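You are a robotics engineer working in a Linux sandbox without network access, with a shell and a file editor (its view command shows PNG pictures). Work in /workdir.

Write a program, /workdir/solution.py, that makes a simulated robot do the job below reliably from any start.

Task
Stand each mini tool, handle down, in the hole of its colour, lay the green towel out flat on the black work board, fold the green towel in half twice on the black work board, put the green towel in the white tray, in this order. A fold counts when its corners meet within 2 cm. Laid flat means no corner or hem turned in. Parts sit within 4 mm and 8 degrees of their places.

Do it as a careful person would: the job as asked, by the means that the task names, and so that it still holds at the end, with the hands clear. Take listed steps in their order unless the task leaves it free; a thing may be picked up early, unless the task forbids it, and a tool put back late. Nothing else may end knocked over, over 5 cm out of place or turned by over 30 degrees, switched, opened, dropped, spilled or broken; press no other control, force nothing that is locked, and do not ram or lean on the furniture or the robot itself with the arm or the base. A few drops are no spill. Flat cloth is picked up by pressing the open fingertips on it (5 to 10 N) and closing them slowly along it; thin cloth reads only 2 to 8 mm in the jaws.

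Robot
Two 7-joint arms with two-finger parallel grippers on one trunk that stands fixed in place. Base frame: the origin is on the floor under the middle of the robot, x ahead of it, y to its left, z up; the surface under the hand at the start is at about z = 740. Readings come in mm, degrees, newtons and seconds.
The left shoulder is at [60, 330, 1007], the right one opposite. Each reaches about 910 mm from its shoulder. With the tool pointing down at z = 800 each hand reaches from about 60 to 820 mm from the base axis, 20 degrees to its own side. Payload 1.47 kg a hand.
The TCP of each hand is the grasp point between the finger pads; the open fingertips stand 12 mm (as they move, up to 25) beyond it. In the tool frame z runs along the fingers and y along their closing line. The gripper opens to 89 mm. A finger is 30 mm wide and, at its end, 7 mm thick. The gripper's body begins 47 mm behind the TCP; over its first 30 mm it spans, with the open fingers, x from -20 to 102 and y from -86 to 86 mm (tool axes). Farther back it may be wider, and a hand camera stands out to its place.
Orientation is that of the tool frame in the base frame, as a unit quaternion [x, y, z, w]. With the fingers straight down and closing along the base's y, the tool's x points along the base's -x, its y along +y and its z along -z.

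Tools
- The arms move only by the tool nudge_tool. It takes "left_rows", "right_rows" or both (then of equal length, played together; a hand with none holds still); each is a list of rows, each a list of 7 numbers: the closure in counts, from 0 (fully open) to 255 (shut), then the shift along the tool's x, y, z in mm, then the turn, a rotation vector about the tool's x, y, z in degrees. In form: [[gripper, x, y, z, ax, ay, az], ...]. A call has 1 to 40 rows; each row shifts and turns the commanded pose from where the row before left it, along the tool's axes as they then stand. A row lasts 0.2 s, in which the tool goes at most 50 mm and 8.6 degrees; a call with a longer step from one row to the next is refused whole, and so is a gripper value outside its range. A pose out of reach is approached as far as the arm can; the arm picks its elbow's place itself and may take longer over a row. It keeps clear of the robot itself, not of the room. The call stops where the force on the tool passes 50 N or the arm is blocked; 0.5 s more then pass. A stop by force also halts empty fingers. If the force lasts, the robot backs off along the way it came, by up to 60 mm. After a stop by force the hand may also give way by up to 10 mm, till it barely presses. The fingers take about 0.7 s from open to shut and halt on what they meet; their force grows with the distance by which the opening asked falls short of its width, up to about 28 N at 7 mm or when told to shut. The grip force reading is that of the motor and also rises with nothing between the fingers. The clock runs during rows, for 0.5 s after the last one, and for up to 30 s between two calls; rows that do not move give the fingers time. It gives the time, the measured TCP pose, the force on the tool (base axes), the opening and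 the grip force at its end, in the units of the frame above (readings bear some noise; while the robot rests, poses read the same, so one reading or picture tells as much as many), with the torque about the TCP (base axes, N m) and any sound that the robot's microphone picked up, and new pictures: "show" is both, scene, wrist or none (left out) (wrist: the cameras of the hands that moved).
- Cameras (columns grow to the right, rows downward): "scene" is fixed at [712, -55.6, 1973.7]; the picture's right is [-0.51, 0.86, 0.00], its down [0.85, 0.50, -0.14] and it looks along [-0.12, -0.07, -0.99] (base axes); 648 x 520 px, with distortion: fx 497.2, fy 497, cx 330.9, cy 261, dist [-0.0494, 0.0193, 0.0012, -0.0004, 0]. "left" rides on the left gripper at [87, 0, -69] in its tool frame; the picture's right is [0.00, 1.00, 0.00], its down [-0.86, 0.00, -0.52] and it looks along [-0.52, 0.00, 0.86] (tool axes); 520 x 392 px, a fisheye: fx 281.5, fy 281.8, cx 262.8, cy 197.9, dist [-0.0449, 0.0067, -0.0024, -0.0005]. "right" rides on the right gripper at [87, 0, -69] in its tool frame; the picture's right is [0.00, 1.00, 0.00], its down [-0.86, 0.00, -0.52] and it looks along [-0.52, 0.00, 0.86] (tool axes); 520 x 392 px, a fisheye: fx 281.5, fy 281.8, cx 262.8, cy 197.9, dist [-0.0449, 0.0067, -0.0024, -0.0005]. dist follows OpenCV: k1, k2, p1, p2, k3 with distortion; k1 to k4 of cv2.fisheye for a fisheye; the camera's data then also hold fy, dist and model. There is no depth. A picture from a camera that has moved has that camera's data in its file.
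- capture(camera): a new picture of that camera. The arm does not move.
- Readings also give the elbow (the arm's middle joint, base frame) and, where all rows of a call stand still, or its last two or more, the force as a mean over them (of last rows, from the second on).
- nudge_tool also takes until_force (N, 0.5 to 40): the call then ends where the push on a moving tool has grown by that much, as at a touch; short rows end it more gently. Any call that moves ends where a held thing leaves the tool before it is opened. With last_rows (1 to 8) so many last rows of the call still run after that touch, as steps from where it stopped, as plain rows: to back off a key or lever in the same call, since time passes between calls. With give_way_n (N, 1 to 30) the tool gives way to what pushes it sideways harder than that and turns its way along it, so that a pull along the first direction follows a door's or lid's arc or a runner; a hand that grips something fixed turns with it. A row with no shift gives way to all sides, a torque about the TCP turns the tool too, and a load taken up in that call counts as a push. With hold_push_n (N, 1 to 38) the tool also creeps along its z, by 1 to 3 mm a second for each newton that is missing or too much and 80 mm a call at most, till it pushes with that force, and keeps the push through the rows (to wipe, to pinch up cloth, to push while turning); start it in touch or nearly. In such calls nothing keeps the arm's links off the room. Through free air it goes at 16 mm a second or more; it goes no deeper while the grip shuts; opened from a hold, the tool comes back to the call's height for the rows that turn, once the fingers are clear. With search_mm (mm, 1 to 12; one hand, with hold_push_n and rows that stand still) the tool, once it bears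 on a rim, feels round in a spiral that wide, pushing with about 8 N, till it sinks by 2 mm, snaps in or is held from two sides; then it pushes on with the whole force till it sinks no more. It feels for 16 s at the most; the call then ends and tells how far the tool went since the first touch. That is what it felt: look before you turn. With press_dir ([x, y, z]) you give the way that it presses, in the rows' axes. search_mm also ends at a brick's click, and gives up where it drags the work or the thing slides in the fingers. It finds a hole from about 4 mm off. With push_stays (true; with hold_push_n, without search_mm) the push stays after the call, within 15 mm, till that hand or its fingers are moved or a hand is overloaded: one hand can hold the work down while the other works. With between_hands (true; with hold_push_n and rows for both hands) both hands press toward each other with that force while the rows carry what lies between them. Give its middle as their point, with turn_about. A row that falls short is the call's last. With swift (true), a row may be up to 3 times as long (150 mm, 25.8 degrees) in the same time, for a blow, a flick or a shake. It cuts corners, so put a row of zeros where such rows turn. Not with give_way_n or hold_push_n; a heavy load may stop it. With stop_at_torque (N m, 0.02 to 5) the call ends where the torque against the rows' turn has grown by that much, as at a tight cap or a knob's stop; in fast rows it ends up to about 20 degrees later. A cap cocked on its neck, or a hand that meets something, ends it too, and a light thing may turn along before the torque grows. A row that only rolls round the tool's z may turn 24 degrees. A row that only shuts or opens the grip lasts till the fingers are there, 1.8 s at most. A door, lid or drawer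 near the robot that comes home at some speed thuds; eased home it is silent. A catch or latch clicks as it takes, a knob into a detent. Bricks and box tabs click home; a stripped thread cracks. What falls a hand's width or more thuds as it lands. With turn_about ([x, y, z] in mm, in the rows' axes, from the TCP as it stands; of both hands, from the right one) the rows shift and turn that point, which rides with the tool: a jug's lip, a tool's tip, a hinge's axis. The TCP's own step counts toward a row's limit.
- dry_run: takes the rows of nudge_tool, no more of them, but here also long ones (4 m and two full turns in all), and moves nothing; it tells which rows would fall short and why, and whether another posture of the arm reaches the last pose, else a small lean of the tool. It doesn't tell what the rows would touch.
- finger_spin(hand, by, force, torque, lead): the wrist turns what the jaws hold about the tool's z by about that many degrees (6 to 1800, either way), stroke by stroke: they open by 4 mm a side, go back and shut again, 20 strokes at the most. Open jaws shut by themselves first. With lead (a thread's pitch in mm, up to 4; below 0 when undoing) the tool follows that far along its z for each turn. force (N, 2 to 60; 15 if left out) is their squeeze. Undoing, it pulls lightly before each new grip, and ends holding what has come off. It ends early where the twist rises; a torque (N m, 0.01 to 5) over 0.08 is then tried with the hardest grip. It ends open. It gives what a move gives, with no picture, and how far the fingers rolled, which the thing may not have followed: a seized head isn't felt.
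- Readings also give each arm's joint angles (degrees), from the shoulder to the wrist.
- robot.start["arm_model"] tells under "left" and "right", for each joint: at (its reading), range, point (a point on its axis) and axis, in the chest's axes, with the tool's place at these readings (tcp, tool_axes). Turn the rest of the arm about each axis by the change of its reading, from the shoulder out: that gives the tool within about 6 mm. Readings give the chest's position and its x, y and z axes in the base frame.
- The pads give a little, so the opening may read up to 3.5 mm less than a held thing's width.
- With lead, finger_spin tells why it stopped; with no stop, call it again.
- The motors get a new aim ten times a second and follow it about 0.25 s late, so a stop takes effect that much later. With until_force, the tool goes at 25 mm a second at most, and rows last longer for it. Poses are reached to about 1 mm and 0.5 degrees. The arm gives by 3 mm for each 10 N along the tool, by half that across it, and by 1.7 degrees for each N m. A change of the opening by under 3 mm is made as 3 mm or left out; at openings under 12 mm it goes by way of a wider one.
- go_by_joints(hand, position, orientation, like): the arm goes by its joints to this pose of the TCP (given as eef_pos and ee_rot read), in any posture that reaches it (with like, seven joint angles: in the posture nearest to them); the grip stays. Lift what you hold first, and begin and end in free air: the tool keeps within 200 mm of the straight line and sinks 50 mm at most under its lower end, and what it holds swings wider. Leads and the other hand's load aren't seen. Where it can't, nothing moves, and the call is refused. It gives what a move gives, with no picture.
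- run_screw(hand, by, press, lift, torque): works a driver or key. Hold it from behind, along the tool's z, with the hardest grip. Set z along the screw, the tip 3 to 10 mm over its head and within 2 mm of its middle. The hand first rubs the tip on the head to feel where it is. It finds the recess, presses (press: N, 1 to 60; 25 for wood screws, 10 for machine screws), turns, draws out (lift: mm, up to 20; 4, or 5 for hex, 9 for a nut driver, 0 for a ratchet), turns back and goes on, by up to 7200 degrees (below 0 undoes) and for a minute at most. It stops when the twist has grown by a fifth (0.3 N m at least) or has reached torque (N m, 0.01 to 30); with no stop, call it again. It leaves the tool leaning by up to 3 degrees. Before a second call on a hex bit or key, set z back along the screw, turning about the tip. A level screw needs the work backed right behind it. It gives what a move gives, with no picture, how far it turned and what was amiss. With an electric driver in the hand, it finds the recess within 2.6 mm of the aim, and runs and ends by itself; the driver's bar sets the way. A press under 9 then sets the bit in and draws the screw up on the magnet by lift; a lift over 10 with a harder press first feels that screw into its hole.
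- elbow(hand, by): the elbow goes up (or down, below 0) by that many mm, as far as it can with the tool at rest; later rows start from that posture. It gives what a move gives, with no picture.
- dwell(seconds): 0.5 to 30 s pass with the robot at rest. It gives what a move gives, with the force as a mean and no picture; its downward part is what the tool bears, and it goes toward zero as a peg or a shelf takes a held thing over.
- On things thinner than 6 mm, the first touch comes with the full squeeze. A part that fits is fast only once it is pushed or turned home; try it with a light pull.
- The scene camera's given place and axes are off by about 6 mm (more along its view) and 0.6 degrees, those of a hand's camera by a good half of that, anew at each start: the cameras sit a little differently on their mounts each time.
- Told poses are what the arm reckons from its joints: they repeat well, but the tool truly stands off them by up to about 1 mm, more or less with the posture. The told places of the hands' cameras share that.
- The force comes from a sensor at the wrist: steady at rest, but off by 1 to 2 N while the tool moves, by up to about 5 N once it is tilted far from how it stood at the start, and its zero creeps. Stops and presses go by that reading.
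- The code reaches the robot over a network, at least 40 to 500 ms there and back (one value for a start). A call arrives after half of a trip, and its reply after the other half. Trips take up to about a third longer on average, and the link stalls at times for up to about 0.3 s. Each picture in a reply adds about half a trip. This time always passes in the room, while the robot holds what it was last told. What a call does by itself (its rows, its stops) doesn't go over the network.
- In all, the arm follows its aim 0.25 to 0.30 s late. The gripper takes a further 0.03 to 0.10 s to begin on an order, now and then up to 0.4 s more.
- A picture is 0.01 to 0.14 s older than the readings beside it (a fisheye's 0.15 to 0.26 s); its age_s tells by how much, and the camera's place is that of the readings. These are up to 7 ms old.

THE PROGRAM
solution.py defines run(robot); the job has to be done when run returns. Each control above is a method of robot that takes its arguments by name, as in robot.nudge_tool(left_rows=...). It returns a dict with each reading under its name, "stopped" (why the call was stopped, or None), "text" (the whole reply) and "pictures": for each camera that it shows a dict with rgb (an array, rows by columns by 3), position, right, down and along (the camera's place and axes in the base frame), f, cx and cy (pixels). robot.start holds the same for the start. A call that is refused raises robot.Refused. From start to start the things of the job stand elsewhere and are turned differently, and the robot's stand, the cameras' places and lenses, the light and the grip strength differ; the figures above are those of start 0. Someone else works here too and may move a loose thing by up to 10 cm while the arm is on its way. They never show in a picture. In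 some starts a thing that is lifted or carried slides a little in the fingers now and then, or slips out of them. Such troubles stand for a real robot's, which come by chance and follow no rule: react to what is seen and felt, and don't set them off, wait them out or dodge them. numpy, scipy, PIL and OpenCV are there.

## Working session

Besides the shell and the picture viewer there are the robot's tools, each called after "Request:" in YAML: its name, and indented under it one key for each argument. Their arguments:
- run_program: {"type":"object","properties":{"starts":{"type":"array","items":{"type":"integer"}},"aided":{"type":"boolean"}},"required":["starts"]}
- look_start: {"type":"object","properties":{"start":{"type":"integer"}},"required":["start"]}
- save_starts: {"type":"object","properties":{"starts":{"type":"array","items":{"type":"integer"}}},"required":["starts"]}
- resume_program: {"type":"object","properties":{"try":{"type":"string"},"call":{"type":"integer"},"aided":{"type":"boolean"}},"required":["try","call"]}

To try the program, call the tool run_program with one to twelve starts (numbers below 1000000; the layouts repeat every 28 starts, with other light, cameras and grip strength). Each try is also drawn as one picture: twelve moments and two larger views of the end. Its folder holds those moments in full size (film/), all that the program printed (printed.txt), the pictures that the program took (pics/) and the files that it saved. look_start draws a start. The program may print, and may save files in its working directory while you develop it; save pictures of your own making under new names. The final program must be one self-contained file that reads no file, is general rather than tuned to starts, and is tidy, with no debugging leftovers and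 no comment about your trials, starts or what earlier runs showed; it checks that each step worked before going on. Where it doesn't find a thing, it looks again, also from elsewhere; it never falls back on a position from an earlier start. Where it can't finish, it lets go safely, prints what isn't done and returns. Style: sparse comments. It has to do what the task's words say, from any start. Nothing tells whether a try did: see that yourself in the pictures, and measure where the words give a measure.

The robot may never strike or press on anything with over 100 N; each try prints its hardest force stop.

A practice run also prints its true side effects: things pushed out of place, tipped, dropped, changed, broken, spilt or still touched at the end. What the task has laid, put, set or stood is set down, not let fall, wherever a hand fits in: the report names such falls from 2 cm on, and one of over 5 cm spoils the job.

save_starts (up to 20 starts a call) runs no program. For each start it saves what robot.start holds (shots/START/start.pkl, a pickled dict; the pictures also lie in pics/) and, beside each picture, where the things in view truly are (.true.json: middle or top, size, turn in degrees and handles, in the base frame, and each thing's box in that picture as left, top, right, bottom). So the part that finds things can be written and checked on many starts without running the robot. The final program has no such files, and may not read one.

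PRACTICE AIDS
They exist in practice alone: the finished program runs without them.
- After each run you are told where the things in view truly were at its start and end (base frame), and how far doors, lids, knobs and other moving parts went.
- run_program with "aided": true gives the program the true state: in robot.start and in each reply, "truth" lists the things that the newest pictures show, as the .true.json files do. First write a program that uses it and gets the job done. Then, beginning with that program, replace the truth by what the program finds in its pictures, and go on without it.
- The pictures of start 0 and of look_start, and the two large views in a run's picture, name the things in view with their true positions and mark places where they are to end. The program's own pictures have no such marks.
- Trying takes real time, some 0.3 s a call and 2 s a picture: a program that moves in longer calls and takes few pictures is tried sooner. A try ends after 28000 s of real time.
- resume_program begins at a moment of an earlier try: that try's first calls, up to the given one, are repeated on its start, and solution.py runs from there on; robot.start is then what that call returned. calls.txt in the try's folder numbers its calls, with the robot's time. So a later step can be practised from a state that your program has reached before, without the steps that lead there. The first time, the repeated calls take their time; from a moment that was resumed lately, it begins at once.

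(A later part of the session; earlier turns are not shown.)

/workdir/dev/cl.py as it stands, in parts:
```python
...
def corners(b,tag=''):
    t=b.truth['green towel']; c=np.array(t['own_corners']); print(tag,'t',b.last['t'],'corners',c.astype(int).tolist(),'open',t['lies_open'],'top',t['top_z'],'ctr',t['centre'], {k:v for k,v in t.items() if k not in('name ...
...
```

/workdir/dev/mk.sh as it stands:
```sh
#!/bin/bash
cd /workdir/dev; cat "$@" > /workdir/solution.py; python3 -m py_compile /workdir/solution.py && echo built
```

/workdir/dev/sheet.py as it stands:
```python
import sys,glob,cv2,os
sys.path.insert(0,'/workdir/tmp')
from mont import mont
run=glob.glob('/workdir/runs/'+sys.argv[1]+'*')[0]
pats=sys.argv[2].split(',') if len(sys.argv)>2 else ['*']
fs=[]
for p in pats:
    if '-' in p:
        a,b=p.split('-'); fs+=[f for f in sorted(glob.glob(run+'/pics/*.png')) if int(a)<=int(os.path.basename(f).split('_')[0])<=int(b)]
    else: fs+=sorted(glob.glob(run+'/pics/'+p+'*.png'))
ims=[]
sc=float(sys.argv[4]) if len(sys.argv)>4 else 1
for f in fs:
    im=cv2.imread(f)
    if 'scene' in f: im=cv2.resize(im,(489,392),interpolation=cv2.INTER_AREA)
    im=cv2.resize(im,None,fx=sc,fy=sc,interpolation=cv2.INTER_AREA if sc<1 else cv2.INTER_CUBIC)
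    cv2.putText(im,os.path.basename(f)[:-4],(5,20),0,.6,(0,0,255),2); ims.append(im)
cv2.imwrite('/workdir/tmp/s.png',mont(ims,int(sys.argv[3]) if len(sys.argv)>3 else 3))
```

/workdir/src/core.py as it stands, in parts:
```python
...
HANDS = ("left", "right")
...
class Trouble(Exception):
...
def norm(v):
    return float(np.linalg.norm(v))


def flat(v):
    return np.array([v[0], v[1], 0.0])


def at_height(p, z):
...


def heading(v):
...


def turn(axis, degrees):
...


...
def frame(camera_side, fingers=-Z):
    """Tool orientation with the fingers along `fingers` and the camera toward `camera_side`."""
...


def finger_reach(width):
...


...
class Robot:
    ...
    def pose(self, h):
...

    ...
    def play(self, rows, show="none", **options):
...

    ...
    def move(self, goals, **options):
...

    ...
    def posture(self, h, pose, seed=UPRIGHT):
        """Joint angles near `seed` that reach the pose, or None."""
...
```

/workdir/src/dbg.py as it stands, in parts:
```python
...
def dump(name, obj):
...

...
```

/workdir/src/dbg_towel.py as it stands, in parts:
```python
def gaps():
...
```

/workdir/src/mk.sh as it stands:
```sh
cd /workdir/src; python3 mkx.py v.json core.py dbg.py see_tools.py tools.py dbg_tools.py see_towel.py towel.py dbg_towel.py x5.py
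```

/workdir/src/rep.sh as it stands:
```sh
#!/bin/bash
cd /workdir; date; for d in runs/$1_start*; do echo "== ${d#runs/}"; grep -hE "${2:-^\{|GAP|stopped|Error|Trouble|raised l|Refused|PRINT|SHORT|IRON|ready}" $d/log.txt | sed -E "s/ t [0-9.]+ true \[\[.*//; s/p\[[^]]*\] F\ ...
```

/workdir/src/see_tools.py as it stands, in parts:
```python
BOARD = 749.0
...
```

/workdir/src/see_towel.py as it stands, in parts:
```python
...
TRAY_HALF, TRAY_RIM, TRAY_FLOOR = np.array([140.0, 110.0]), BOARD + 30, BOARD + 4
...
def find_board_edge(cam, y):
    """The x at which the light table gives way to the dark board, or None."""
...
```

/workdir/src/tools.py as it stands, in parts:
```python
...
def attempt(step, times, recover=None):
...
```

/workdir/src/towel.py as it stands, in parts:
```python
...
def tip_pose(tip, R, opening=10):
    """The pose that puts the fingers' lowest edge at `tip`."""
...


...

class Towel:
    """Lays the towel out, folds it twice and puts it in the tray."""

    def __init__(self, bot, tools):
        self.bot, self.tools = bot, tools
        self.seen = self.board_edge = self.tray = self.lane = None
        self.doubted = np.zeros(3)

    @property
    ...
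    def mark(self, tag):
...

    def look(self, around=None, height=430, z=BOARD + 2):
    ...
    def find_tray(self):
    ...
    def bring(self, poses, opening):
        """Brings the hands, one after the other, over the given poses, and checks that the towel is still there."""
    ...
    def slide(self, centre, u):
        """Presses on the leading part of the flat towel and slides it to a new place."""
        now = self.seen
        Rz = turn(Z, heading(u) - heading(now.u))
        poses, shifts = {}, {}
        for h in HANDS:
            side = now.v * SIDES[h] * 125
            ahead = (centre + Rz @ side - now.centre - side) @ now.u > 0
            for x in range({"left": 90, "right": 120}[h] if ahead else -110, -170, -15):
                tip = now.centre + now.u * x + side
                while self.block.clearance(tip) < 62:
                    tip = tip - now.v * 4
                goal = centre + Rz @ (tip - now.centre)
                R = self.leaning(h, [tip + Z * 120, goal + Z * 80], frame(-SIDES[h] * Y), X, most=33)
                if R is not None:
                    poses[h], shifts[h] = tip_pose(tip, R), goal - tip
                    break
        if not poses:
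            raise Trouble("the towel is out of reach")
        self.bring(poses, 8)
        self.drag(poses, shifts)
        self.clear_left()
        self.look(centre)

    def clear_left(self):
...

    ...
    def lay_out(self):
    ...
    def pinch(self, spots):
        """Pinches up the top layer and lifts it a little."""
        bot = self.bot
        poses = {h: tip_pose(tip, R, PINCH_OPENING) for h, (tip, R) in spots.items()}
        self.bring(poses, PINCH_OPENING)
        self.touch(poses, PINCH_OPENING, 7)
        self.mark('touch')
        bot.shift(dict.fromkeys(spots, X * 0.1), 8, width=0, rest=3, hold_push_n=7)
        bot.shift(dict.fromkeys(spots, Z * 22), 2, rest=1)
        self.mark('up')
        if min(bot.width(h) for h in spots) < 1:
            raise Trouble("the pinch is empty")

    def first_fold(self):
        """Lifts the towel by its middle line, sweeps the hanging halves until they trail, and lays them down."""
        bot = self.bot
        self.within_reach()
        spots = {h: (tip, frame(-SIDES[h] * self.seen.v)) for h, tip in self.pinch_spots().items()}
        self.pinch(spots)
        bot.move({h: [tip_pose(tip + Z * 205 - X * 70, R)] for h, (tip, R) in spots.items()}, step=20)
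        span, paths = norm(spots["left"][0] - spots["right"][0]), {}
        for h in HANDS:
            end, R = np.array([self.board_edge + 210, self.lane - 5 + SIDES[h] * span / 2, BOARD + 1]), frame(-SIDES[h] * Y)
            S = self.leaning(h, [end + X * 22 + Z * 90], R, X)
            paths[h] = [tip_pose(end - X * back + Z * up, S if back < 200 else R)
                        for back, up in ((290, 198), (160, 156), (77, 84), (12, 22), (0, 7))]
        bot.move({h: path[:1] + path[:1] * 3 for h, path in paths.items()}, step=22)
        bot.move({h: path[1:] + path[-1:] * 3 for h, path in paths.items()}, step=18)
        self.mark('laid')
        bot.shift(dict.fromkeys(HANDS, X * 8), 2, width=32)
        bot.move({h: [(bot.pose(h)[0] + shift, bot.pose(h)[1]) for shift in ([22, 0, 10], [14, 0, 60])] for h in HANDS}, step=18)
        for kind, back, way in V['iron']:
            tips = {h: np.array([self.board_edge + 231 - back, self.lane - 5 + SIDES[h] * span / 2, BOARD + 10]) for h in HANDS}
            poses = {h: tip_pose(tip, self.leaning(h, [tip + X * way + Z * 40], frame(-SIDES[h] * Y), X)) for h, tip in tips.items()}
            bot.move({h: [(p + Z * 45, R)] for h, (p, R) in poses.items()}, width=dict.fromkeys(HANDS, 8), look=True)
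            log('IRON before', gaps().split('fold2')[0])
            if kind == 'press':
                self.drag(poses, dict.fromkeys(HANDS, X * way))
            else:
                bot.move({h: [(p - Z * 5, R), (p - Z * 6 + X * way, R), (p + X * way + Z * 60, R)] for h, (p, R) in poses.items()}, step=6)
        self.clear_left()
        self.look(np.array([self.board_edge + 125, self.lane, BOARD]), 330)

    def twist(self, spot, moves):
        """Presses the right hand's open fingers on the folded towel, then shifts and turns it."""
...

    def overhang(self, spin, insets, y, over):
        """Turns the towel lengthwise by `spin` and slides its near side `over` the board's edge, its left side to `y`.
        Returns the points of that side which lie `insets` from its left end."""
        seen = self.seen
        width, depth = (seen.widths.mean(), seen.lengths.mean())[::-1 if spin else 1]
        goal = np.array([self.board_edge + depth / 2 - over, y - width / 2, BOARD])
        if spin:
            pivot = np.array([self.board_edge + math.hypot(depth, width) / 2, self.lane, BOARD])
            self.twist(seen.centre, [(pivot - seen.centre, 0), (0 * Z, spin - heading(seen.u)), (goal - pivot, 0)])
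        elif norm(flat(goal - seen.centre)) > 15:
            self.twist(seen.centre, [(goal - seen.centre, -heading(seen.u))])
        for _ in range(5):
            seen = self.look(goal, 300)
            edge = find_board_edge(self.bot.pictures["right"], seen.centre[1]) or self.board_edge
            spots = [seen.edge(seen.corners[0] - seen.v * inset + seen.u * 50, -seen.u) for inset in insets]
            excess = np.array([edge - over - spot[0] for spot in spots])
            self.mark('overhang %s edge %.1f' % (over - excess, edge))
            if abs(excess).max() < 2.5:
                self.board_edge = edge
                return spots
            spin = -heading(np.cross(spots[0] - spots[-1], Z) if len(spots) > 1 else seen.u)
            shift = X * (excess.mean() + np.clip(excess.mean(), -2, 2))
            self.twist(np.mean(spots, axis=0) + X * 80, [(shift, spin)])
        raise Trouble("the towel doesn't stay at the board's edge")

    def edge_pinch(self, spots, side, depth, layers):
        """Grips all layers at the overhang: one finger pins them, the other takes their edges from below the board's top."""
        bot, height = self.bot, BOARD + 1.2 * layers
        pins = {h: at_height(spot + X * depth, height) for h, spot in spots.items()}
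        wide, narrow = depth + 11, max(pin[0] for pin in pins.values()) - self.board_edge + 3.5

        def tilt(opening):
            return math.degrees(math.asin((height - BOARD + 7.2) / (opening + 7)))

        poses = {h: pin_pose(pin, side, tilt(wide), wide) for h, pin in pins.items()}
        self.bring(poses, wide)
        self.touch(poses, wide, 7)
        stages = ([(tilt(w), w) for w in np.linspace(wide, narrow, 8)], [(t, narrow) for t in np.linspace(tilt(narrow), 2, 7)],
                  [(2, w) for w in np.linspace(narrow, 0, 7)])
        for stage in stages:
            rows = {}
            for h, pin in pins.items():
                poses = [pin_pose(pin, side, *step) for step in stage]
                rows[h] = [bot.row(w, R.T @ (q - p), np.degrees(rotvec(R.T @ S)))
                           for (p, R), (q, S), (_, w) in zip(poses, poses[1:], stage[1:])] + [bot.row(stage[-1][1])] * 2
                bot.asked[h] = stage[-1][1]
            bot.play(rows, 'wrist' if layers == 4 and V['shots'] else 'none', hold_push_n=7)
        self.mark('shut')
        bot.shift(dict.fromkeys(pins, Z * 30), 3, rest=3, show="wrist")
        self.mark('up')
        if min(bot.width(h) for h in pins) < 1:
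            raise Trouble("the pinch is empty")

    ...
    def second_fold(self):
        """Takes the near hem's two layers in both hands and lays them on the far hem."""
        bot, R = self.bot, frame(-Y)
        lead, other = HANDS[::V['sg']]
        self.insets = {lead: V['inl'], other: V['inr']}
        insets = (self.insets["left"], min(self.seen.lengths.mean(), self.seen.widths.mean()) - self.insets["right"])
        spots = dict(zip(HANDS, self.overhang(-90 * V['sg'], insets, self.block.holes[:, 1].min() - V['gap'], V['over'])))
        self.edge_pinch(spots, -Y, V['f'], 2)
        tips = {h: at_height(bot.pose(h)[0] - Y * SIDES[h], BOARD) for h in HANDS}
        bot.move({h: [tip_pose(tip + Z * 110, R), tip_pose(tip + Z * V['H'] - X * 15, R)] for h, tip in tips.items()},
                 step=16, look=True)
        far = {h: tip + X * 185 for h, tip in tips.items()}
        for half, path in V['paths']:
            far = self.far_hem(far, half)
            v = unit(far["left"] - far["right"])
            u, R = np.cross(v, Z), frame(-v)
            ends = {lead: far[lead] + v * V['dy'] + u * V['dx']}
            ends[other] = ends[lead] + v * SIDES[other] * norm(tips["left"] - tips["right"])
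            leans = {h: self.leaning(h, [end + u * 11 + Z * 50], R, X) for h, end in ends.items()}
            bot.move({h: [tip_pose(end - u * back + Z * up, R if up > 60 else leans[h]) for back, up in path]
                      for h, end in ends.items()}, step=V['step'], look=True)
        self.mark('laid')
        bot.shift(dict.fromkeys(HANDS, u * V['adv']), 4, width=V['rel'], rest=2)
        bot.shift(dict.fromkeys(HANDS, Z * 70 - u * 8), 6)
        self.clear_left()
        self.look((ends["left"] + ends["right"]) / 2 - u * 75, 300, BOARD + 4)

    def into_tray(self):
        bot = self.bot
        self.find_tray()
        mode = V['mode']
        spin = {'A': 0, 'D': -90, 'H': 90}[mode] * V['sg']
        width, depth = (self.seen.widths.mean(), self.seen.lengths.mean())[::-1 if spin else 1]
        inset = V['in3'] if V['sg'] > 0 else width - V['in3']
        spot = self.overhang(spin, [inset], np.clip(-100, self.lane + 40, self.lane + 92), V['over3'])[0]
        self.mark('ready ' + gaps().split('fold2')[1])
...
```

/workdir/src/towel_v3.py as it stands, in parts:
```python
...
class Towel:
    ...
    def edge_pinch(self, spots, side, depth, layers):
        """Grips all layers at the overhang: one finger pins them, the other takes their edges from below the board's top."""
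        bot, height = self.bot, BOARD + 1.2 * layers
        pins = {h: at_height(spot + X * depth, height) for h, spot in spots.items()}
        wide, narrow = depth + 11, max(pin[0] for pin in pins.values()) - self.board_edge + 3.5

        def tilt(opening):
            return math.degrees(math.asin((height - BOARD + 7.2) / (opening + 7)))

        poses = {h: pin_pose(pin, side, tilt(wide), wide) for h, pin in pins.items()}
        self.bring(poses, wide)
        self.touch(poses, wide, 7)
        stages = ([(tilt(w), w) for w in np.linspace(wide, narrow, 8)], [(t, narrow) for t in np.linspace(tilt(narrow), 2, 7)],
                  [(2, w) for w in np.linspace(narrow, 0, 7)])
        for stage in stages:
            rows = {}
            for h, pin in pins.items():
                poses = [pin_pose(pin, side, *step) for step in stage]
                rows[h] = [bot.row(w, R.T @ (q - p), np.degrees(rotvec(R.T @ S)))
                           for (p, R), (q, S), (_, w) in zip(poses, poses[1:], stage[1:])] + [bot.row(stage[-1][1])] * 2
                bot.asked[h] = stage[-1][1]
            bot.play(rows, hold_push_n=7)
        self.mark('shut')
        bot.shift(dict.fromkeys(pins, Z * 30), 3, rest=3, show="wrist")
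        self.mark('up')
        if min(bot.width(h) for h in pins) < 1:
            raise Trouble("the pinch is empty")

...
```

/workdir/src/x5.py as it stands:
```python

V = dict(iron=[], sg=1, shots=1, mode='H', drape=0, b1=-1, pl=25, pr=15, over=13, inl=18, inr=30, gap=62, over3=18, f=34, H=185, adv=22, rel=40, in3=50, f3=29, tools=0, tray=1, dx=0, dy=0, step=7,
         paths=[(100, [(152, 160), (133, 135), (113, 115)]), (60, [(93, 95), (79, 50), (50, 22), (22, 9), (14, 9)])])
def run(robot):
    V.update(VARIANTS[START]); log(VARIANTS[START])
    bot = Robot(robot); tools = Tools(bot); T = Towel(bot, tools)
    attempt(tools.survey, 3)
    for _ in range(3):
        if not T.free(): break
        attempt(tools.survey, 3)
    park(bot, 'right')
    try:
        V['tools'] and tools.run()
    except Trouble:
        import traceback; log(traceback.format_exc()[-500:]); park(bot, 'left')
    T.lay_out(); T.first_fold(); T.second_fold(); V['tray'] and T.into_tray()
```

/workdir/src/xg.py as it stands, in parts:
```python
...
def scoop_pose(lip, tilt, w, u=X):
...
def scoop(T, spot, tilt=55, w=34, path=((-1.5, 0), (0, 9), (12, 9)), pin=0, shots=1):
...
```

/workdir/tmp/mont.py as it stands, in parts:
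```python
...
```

```bash
cd /workdir; d=$(ls -d runs/* | tail -1); echo $d; grep -v "look t" $d/log.txt | cut -c1-200; ls $d/pics | grep png | tr '\n' ' '
```

```text
runs/043_start202
begin t 219.0 true [[625, 22, 751], [624, 22, 753], [611, 19, 755], [618, 14, 750]]
{}
  overhang [20.8] edge 450.6 t 239.7 true [[433, -93, 751], [433, -95, 753], [434, -109, 755], [441, -101, 750]]
  overhang [17.9] edge 450.5 t 251.5 true [[430, -94, 751], [429, -96, 753], [431, -110, 755], [438, -102, 750]]
READY MAX 16 [[-8, 8], [-9, 6], [-7, -8]]
   table lip -1.5 F [-0.2 -0.2  0.9] w 34.6 x [-13 -21 -22 -20] z [1 2 4 6] cx 531.0
   step 0 F [-4.3  0.   1.3] w 34.9 x [-12 -20 -21 -19] z [1 2 5 9] cx 531.0
   step 1 F [-0.2 -0.1 -0.1] w 34.6 x [-10 -17 -17 -14] z [ 9 17 20 24] cx 532.0
   step 2 F [-0.5 -0.1  0.1] w 34.6 x [ -8 -16 -16 -13] z [13 20 23 27] cx 533.0
   shut F [-0.5 -0.2  0.1] w 4.3 x [ 2 -5 -2 -3] z [28 36 44 43] cx 536.0
   hanging w 4.3 MAX 18 [[5, 7], [10, 5], [10, -9]]
   laid MAX 22 [[2, 10], [10, 8], [12, -7]]
AFTER MAX 15 [[-7, 7], [-2, 7], [-1, -7]]
{'pin': 115}
  overhang [24.7] edge 450.7 t 308.9 true [[433, -94, 751], [438, -95, 753], [439, -109, 755], [440, -101, 750]]
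  overhang [19.9] edge 450.5 t 320.6 true [[426, -97, 749], [431, -97, 753], [433, -111, 755], [433, -104, 748]]
  overhang [17.9] edge 450.4 t 332.0 true [[426, -94, 748], [431, -95, 753], [433, -109, 755], [433, -101, 748]]
READY MAX 17 [[-7, 7], [-2, 6], [0, -8]]
Traceback (most recent call last):
  File "solution.py", line 1361, in run
    try: _run(robot)
         ~~~~^^^^^^^
  File "solution.py", line 1354, in run
    scoop(T, spot, **t)
    ~~~~~^^^^^^^^^^^^^^
  File "solution.py", line 1322, in scoop
    bot.fly('left', (at_height(pose[0], CRUISE), pose[1]), look=False)
    ~~~~~~~^^^^^^^^^^^^^^^^^^^^^^^^^^^^^^^^^^^^^^^^^^^^^^^^^^^^^^^^^^^
  File "solution.py", line 295, in fly
    raise Trouble("a pose is out of reach")
<run_path>.Trouble: a pose is out of reach

PRINT CRASH
100_right.png 101_right.png 108_right.png 115_right.png 118_right.png 119_right.png 121_right.png 122_right.png 123_right.png 124_right.png 131_right.png 138_right.png 145_right.png 151_right.png 
```

```bash
cd /workdir; python3 dev/sheet.py 043_start202 118-131 4 0.75
```

```text
(no output)
```

View /workdir/tmp/s.png

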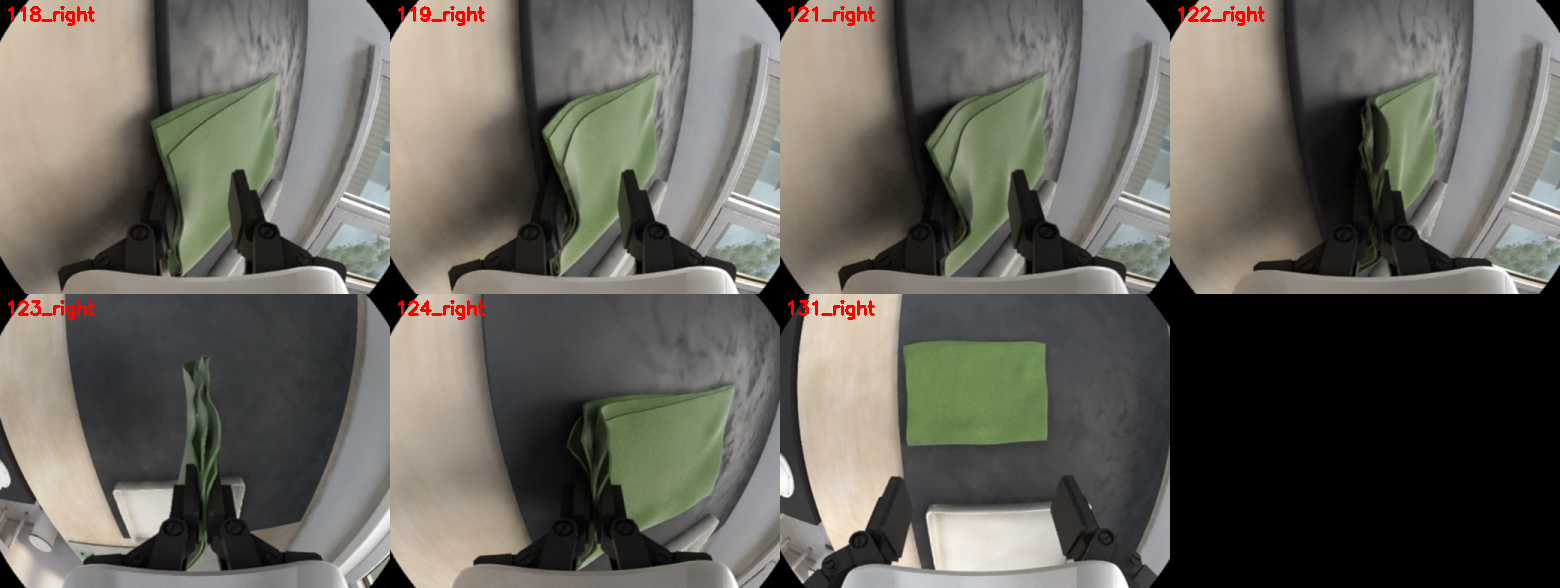

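```bash
cd /workdir; grep -h "look t" runs/043_start202/log.txt | sed -n 4,5p | cut -c1-170; for d in 037_start152 038_start171 039_start200 038_start194 041_start217 041_start226 039_start212; do echo "== $d"; sed -n '1,/GAP1/p' runs/$d/log.txt | grep -E "look|up t|laid|GAP1|SLIDE|OFF|raised|stopped|TEXT|SHORT" | tail -8 | sed -E 's/ area [0-9.]+//; s/ err.*//; s/ +/ /g; s/ g[0-9]+//g' | cut -c1-190; done
```

```text
  look t 295.6 centre [ 567.3 -170. ] yaw 2.0 [207.  208.2] [149.1 143.1] area 0.242 true [[456, -97], [461, -97], [462, -111], [463, -104]] err [106.8 -67.8]
  look t 308.9 centre [ 541.6 -172.8] yaw -1.0 [207.1 206. ] [148. 145.] area 0.244 true [[433, -94], [438, -95], [439, -109], [440, -101]] err [104.1 -73.1]
== 037_start152
 look t 266.5 centre [ 722.1 -253.1] yaw -7.9 [421.4 421. ] [299.5 296.6] true [[531, -73], [492, -370], [911, -429], [949, -132]]
 SLIDE [-128. 13.] turn 8 to [ 594.1 -240.2]
 look t 296.5 centre [ 600.6 -242.7] yaw -2.0 [412.2 410.5] [288. 298.1] true [[390, -84], [385, -384], [802, -400], [809, -100]]
 raised l p[ 606.9 -119.4 792. ] F[ 0.7 -0.8 0. ] w2.4 | r p[ 598.4 -376.8 790.8] F[-0.1 -0.1 -0.3] w2.4
 up t 318.3 true [[421, -70, 741], [392, -369, 743], [771, -410, 750], [795, -111, 750]]
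 laid t 330.4 true [[472, -71, 750], [450, -371, 751], [494, -400, 750], [482, -100, 750]]
 look t 339.1 centre [ 570.4 -233.7] yaw -4.0 [207.7 228.5] [297.8 308.4] true [[471, -71], [450, -371], [494, -400], [481, -101]]
GAP1 fold1 [10, -30] [44, -29] [208. 229.] [298. 308.]
== 038_start171
 SLIDE [-40. -1.2] turn -2 to [ 631. -190.5]
 look t 122.4 centre [ 637. -190.2] yaw -1.1 [411. 413.2] [289.1 298. ] true [[424, -41], [426, -339], [845, -343], [845, -43]]
 OFF ['6.7', '0.5'] My ['0.15', '0.15']
 raised l p[639.7 -58.6 789.7] F[-0.3 -0.8 0. ] w2.3 | r p[ 635.1 -311.2 790.9] F[-0.3 0.6 -0.2] w2.3
 up t 140.5 true [[452, -36, 750], [446, -336, 752], [824, -346, 750], [826, -45, 750]]
 laid t 153.4 true [[470, -49, 750], [468, -349, 752], [495, -364, 750], [476, -65, 750]]
 look t 163.7 centre [ 578.5 -202.7] yaw -0.2 [211. 218.] [299. 306.] true [[470, -50], [472, -350], [500, -366], [477, -67]]
GAP1 fold1 [7, -17] [28, -16] [211. 218.] [299. 306.]
== 039_start200
 SLIDE [ 47. -18.8] turn -4 to [ 672.3 -139.6]
 look t 70.2 centre [ 667.3 -141.4] yaw 1.5 [418.1 420.1] [298.1 297.2] true [[454, 5], [462, -295], [884, -288], [874, 12]]
 OFF ['-3.4', '0.4'] My ['0.07', '0.05']
 raised l p[659.7 -18. 790.7] F[-0.3 -0.5 0.1] w2.4 | r p[ 672.3 -274.9 792.1] F[-0.4 1.4 0.2] w2.4
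 up t 85.1 true [[487, 15, 750], [483, -286, 752], [862, -294, 750], [863, 6, 750]]
 laid t 97.2 true [[479, 21, 750], [466, -278, 754], [470, -306, 750], [449, -7, 750]]
 look t 105.1 centre [ 567.1 -151.4] yaw 2.8 [223.6 208. ] [297.7 307.9] true [[480, 21], [465, -278], [470, -306], [449, -7]]
GAP1 fold1 [-31, -28] [5, -28] [224. 208.] [298. 308.]
== 038_start194
 SLIDE [-80. -6.2] turn 1 to [ 595.5 -240. ]
 look t 103.0 centre [ 600.5 -241.2] yaw -0.8 [414. 414.1] [293. 296.] true [[390, -91], [392, -390], [811, -395], [811, -94]]
 OFF ['2.3', '0.5'] My ['0.08', '0.15']
 raised l p[ 601.8 -110. 790.8] F[ 0.2 -0.2 -0.1] w2.3 | r p[ 600.1 -363.9 792.3] F[0. 0.1 0.1] w2.0
 up t 124.1 true [[415, -87, 741], [412, -387, 744], [787, -397, 750], [789, -97, 750]]
 laid t 136.3 true [[473, -92, 750], [468, -392, 753], [477, -402, 750], [487, -102, 750]]
 look t 146.8 centre [ 573.7 -252.2] yaw -2.7 [211.5 183.2] [306.6 300.9] true [[472, -93], [469, -393], [476, -403], [487, -103]]
GAP1 fold1 [15, -10] [7, -10] [211. 183.] [307. 301.]
== 041_start217
 SLIDE [11.2 9. ] turn -5 to [ 673.1 -141. ]
 look t 95.6 centre [ 672.6 -143. ] yaw 0.7 [414. 414.] [298. 298.] true [[462, 7], [467, -293], [884, -290], [882, 8]]
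 OFF ['-1.5', '-0.2'] My ['0.11', '0.12']
 raised l p[669.6 -19.1 789.9] F[ 0.3 -0.9 -0.2] w2.4 | r p[ 674.9 -276.6 792.4] F[ 0. 0.7 -0.1] w2.4
 up t 117.1 true [[485, 2, 750], [501, -298, 752], [859, -293, 750], [856, 8, 750]]
 laid t 129.1 true [[464, 2, 751], [488, -297, 754], [479, -299, 750], [469, 1, 750]]
 look t 137.6 centre [ 576.1 -147.8] yaw 1.8 [209. 203.] [301.3 300.1] true [[464, 2], [486, -297], [478, -299], [470, 1]]
GAP1 fold1 [6, -1] [-8, -2] [209. 203.] [301. 300.]
== 041_start226
 SLIDE [-32. 19.] turn -7 to [ 662.1 -139.6]
 look t 67.9 centre [ 662.6 -138.8] yaw -0.1 [417. 417.] [295. 298.] true [[451, 10], [454, -288], [873, -290], [872, 10]]
 OFF ['1.4', '-0.2'] My ['0.09', '0.09']
 raised l p[662.2 -16.8 789.9] F[-0.1 -0.4 -0.3] w2.3 | r p[ 662.6 -272.4 792.4] F[-0.2 0.4 -0.1] w2.7
 up t 85.4 true [[473, 13, 750], [473, -286, 752], [852, -288, 750], [848, 12, 750]]
 laid t 97.4 true [[466, 15, 751], [464, -285, 754], [470, -289, 750], [473, 10, 750]]
 look t 114.5 centre [ 583.2 -141.1] yaw -0.3 [209. 211.] [301. 299.] true [[477, 12], [479, -287], [482, -290], [483, 8]]
GAP1 fold1 [6, -4] [3, -3] [209. 211.] [301. 299.]
== 039_start212
 SLIDE [-80. -1.2] turn -0 to [ 595.2 -239.3]
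 look t 89.8 centre [ 598.4 -239.8] yaw -0.1 [415. 416.] [294. 300.] true [[386, -89], [389, -388], [808, -390], [806, -90]]
 OFF ['1.2', '1.4'] My ['0.11', '0.13']
 raised l p[ 595.4 -117.2 791.2] F[ 0. 0. -0.2] w2.3 | r p[ 598.2 -373.6 792.9] F[ 0.2 0.1 -0.5] w2.3
 up t 110.0 true [[406, -89, 741], [408, -389, 744], [789, -387, 750], [780, -87, 750]]
 laid t 121.7 true [[474, -81, 750], [464, -381, 754], [470, -382, 750], [487, -82, 750]]
 look t 130.1 centre [ 575.9 -240.1] yaw -3.0 [211.2 212.8] [300.2 311.2] true [[474, -81], [464, -381], [470, -382], [487, -82]]
GAP1 fold1 [13, -1] [6, -1] [211. 213.] [300. 311.]
```

```bash
cd /workdir/src; cp towel.py towel_v4.py; python3 - <<'E'
s=open('towel.py').read()
a=s.index('    def overhang'); b=s.index('    def edge_pinch')
s=s[:a]+'''    def overhang(self, spin, insets, y, over):
        """Turns the towel lengthwise, by `spin`, and slides its near side `over` the board's edge, its left side to `y`.
        Returns the points of that side which lie `insets` from its left end."""
        seen = self.seen
        width, depth = sorted((seen.widths.mean(), seen.lengths.mean()))
        goal = np.array([self.board_edge + depth / 2 - over, y - width / 2, BOARD])
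        if seen.lengths.mean() < depth:
            pivot = np.array([self.board_edge + math.hypot(depth, width) / 2, self.lane, BOARD])
            self.twist(seen.centre, [(pivot - seen.centre, 0), (0 * Z, spin - heading(seen.u)), (goal - pivot, 0)])
        elif norm(flat(goal - seen.centre)) > 15:
            self.twist(seen.centre, [(goal - seen.centre, -heading(seen.u))])
        for _ in range(5):
            seen = self.look(goal, 300)
            if norm(flat(seen.centre - goal)) > 30:
                raise Trouble("the towel didn't slide along")
            edge = find_board_edge(self.bot.pictures["right"], seen.centre[1]) or self.board_edge
            spots = [seen.edge(seen.corners[0] - seen.v * inset + seen.u * 50, -seen.u) for inset in insets]
            excess = np.array([edge - over - spot[0] for spot in spots])
            self.mark('overhang %s edge %.1f' % (over - excess, edge))
            if abs(excess).max() < 2.5:
                self.board_edge = edge
                return spots
            spin = -heading(np.cross(spots[0] - spots[-1], Z) if len(spots) > 1 else seen.u)
            shift = X * (excess.mean() + np.clip(excess.mean(), -2, 2))
            self.twist(np.mean(spots, axis=0) + X * 80, [(shift, spin)])
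        raise Trouble("the towel doesn't stay at the board's edge")

'''+s[b:]
a=s.index('    def into_tray')
s=s[:a]+'''    def scoop(self, spot):
        """Slides the right hand's lower finger under the overhang and grips all layers by their faces."""
        bot, tilt, opening = self.bot, V['tilt'], 34
        self.bring({"right": scoop_pose(at_height(spot + X * 20, BOARD), 15, opening)}, opening)
        lip = np.array([self.board_edge - 38, spot[1], BOARD + 4])
        bot.move({"right": [scoop_pose(lip + Z * up, tilt, opening) for up in (45, 0)]}, step=30)
        bot.shift({"right": -Z * 16}, 12, until_force=3)
        lip[2] += bot.pose("right")[0][2] - scoop_pose(lip, tilt, opening)[0][2] + 0.7
        self.mark('lip %.1f' % (lip[2] - BOARD))
        if not -7 < lip[2] - BOARD < 1.5:
            raise Trouble("the finger didn't get below the board's top")
        bot.move({"right": [scoop_pose(lip + X * ahead + Z * up, tilt, opening) for ahead, up in V['sp']]}, step=4)
        bot.shift({"right": 0 * Z}, 8, width=0, rest=3, show="wrist")
        self.mark('shut')

    def into_tray(self):
        bot, inset = self.bot, V['in3']
        spot = self.overhang(90, [inset], np.clip(-100, self.lane + 40, self.lane + 100), V['over3'])[0]
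        self.mark('ready ' + gaps().split('fold2')[1])
        width, depth = self.seen.widths.mean(), self.seen.lengths.mean()
        self.find_tray()
        self.scoop(spot)
        centre, u = self.tray
        hang = depth - 14
        end = at_height(centre, TRAY_FLOOR + 8) - u * (depth / 2 - 35) + np.cross(Z, u) * (width / 2 - inset)
        top = end + u * hang + Z * (hang + 35)
        lean = next((t for t in range(6, 40, 3) if bot.posture("right", scoop_pose(top, t, 5, u)) is not None), 40)
        lifts = [scoop_pose(spot + X * 65 + Z * 100, 25, 5), scoop_pose(spot + X * (hang + 20) + Z * (hang + 45), 10, 5)]
        bot.move({"right": lifts + [scoop_pose(top, lean, 5, u)]}, step=20, look=True)
        self.mark('up')
        bot.move({"right": [scoop_pose(end + u * a * hang + Z * b * hang, lean if b > 0.6 else V['tilt3'], 5, u)
                            for a, b in ((0.92, 0.98), (0.68, 0.82), (0.33, 0.44), (0.1, 0.1), (0, 0))]}, step=14)
        self.mark('laid ' + gaps().split('fold2')[1])
        R = bot.pose("right")[1]
        bot.shift({"right": R[:, 1] * 11}, 4, width=26, rest=1)
        bot.shift({"right": -u * 22}, 5)
        bot.shift({"right": -R[:, 2] * 90}, 8)
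        self.look(centre, 330, TRAY_FLOOR + 5)
'''
s=s.replace('''class Towel:''','''def scoop_pose(lip, tilt, opening, u=X):
    """The pose that puts the lower pad's end on `lip`, the fingers tipped by `tilt` toward `u`."""
    R = frame(np.cross(Z, u), turn(np.cross(u, Z), tilt) @ -Z)
    return lip - R[:, 2] * finger_reach(opening) + R[:, 1] * opening / 2, R


class Towel:''')
a=s.index("        for kind, back, way in V['iron']"); b=s.index("        self.clear_left()\n        self.look(np.array([self.board_edge + 125")
s=s[:a]+s[b:]
s=s.replace("lead, other = HANDS[::V['sg']]","lead, other = HANDS").replace("-90 * V['sg']","-90")
s=s.replace("bot.play(rows, 'wrist' if layers == 4 and V['shots'] else 'none', hold_push_n=7)","bot.play(rows, hold_push_n=7)")
s=s.replace("PINCH_OPENING)","V['po'])").replace("PINCH_OPENING, 7","V['po'], 7")
s=s.replace("""        bot.move({h: [tip_pose(tip + Z * 205 - X * 70, R)]""","""        bot.move({h: [tip_pose(tip + Z * 100, R)] for h, (tip, R) in spots.items()}, step=20, look=True)
        self.mark('half')
        bot.move({h: [tip_pose(tip + Z * 205 - X * 70, R)]""")
open('towel.py','w').write(s)
s=open('x5.py').read()
a=s.index('V = dict'); b=s.index('def run')
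s=s[:a]+'''V = dict(po=50, b1=-1, pl=25, pr=15, over=13, inl=18, inr=30, gap=62, over3=18, f=34, H=185, adv=22, rel=40, in3=50, tools=0, tray=1, dx=0, dy=-2, step=7,
         tilt=55, tilt3=25, sp=[(36.5, 0), (38, 9), (50, 9)],
         paths=[(100, [(149, 160), (130, 135), (110, 115)]), (60, [(90, 95), (76, 50), (47, 22), (20, 9), (15, 9)])])
'''+s[b:]
s=s.replace("T.lay_out(); T.first_fold(); T.second_fold(); V['tray'] and T.into_tray()","""for step in (T.lay_out, T.first_fold, T.second_fold, T.into_tray):
        attempt(step, 2, lambda: (T.clear_left(), T.look()))""")
open('x5.py','w').write(s)
import json
v={242:{},243:{'po':34},244:{'po':34,'tools':1},245:{},246:{'po':34},247:{'po':40},248:{'po':40},249:{'po':34},250:{'po':40},251:{},253:{'po':40},257:{'po':34}}
v[244].pop('tools')
json.dump(v,open('v.json','w'))
E
grep -n "PINCH_OPENING" towel.py; sh mk.sh; sed -i 's/raised l|/raised l|closed l|lip |/' rep.sh
```

```text
3:PINCH_OPENING = 50
built [242, 243, 244, 245, 246, 247, 248, 249, 250, 251, 253, 257]
```

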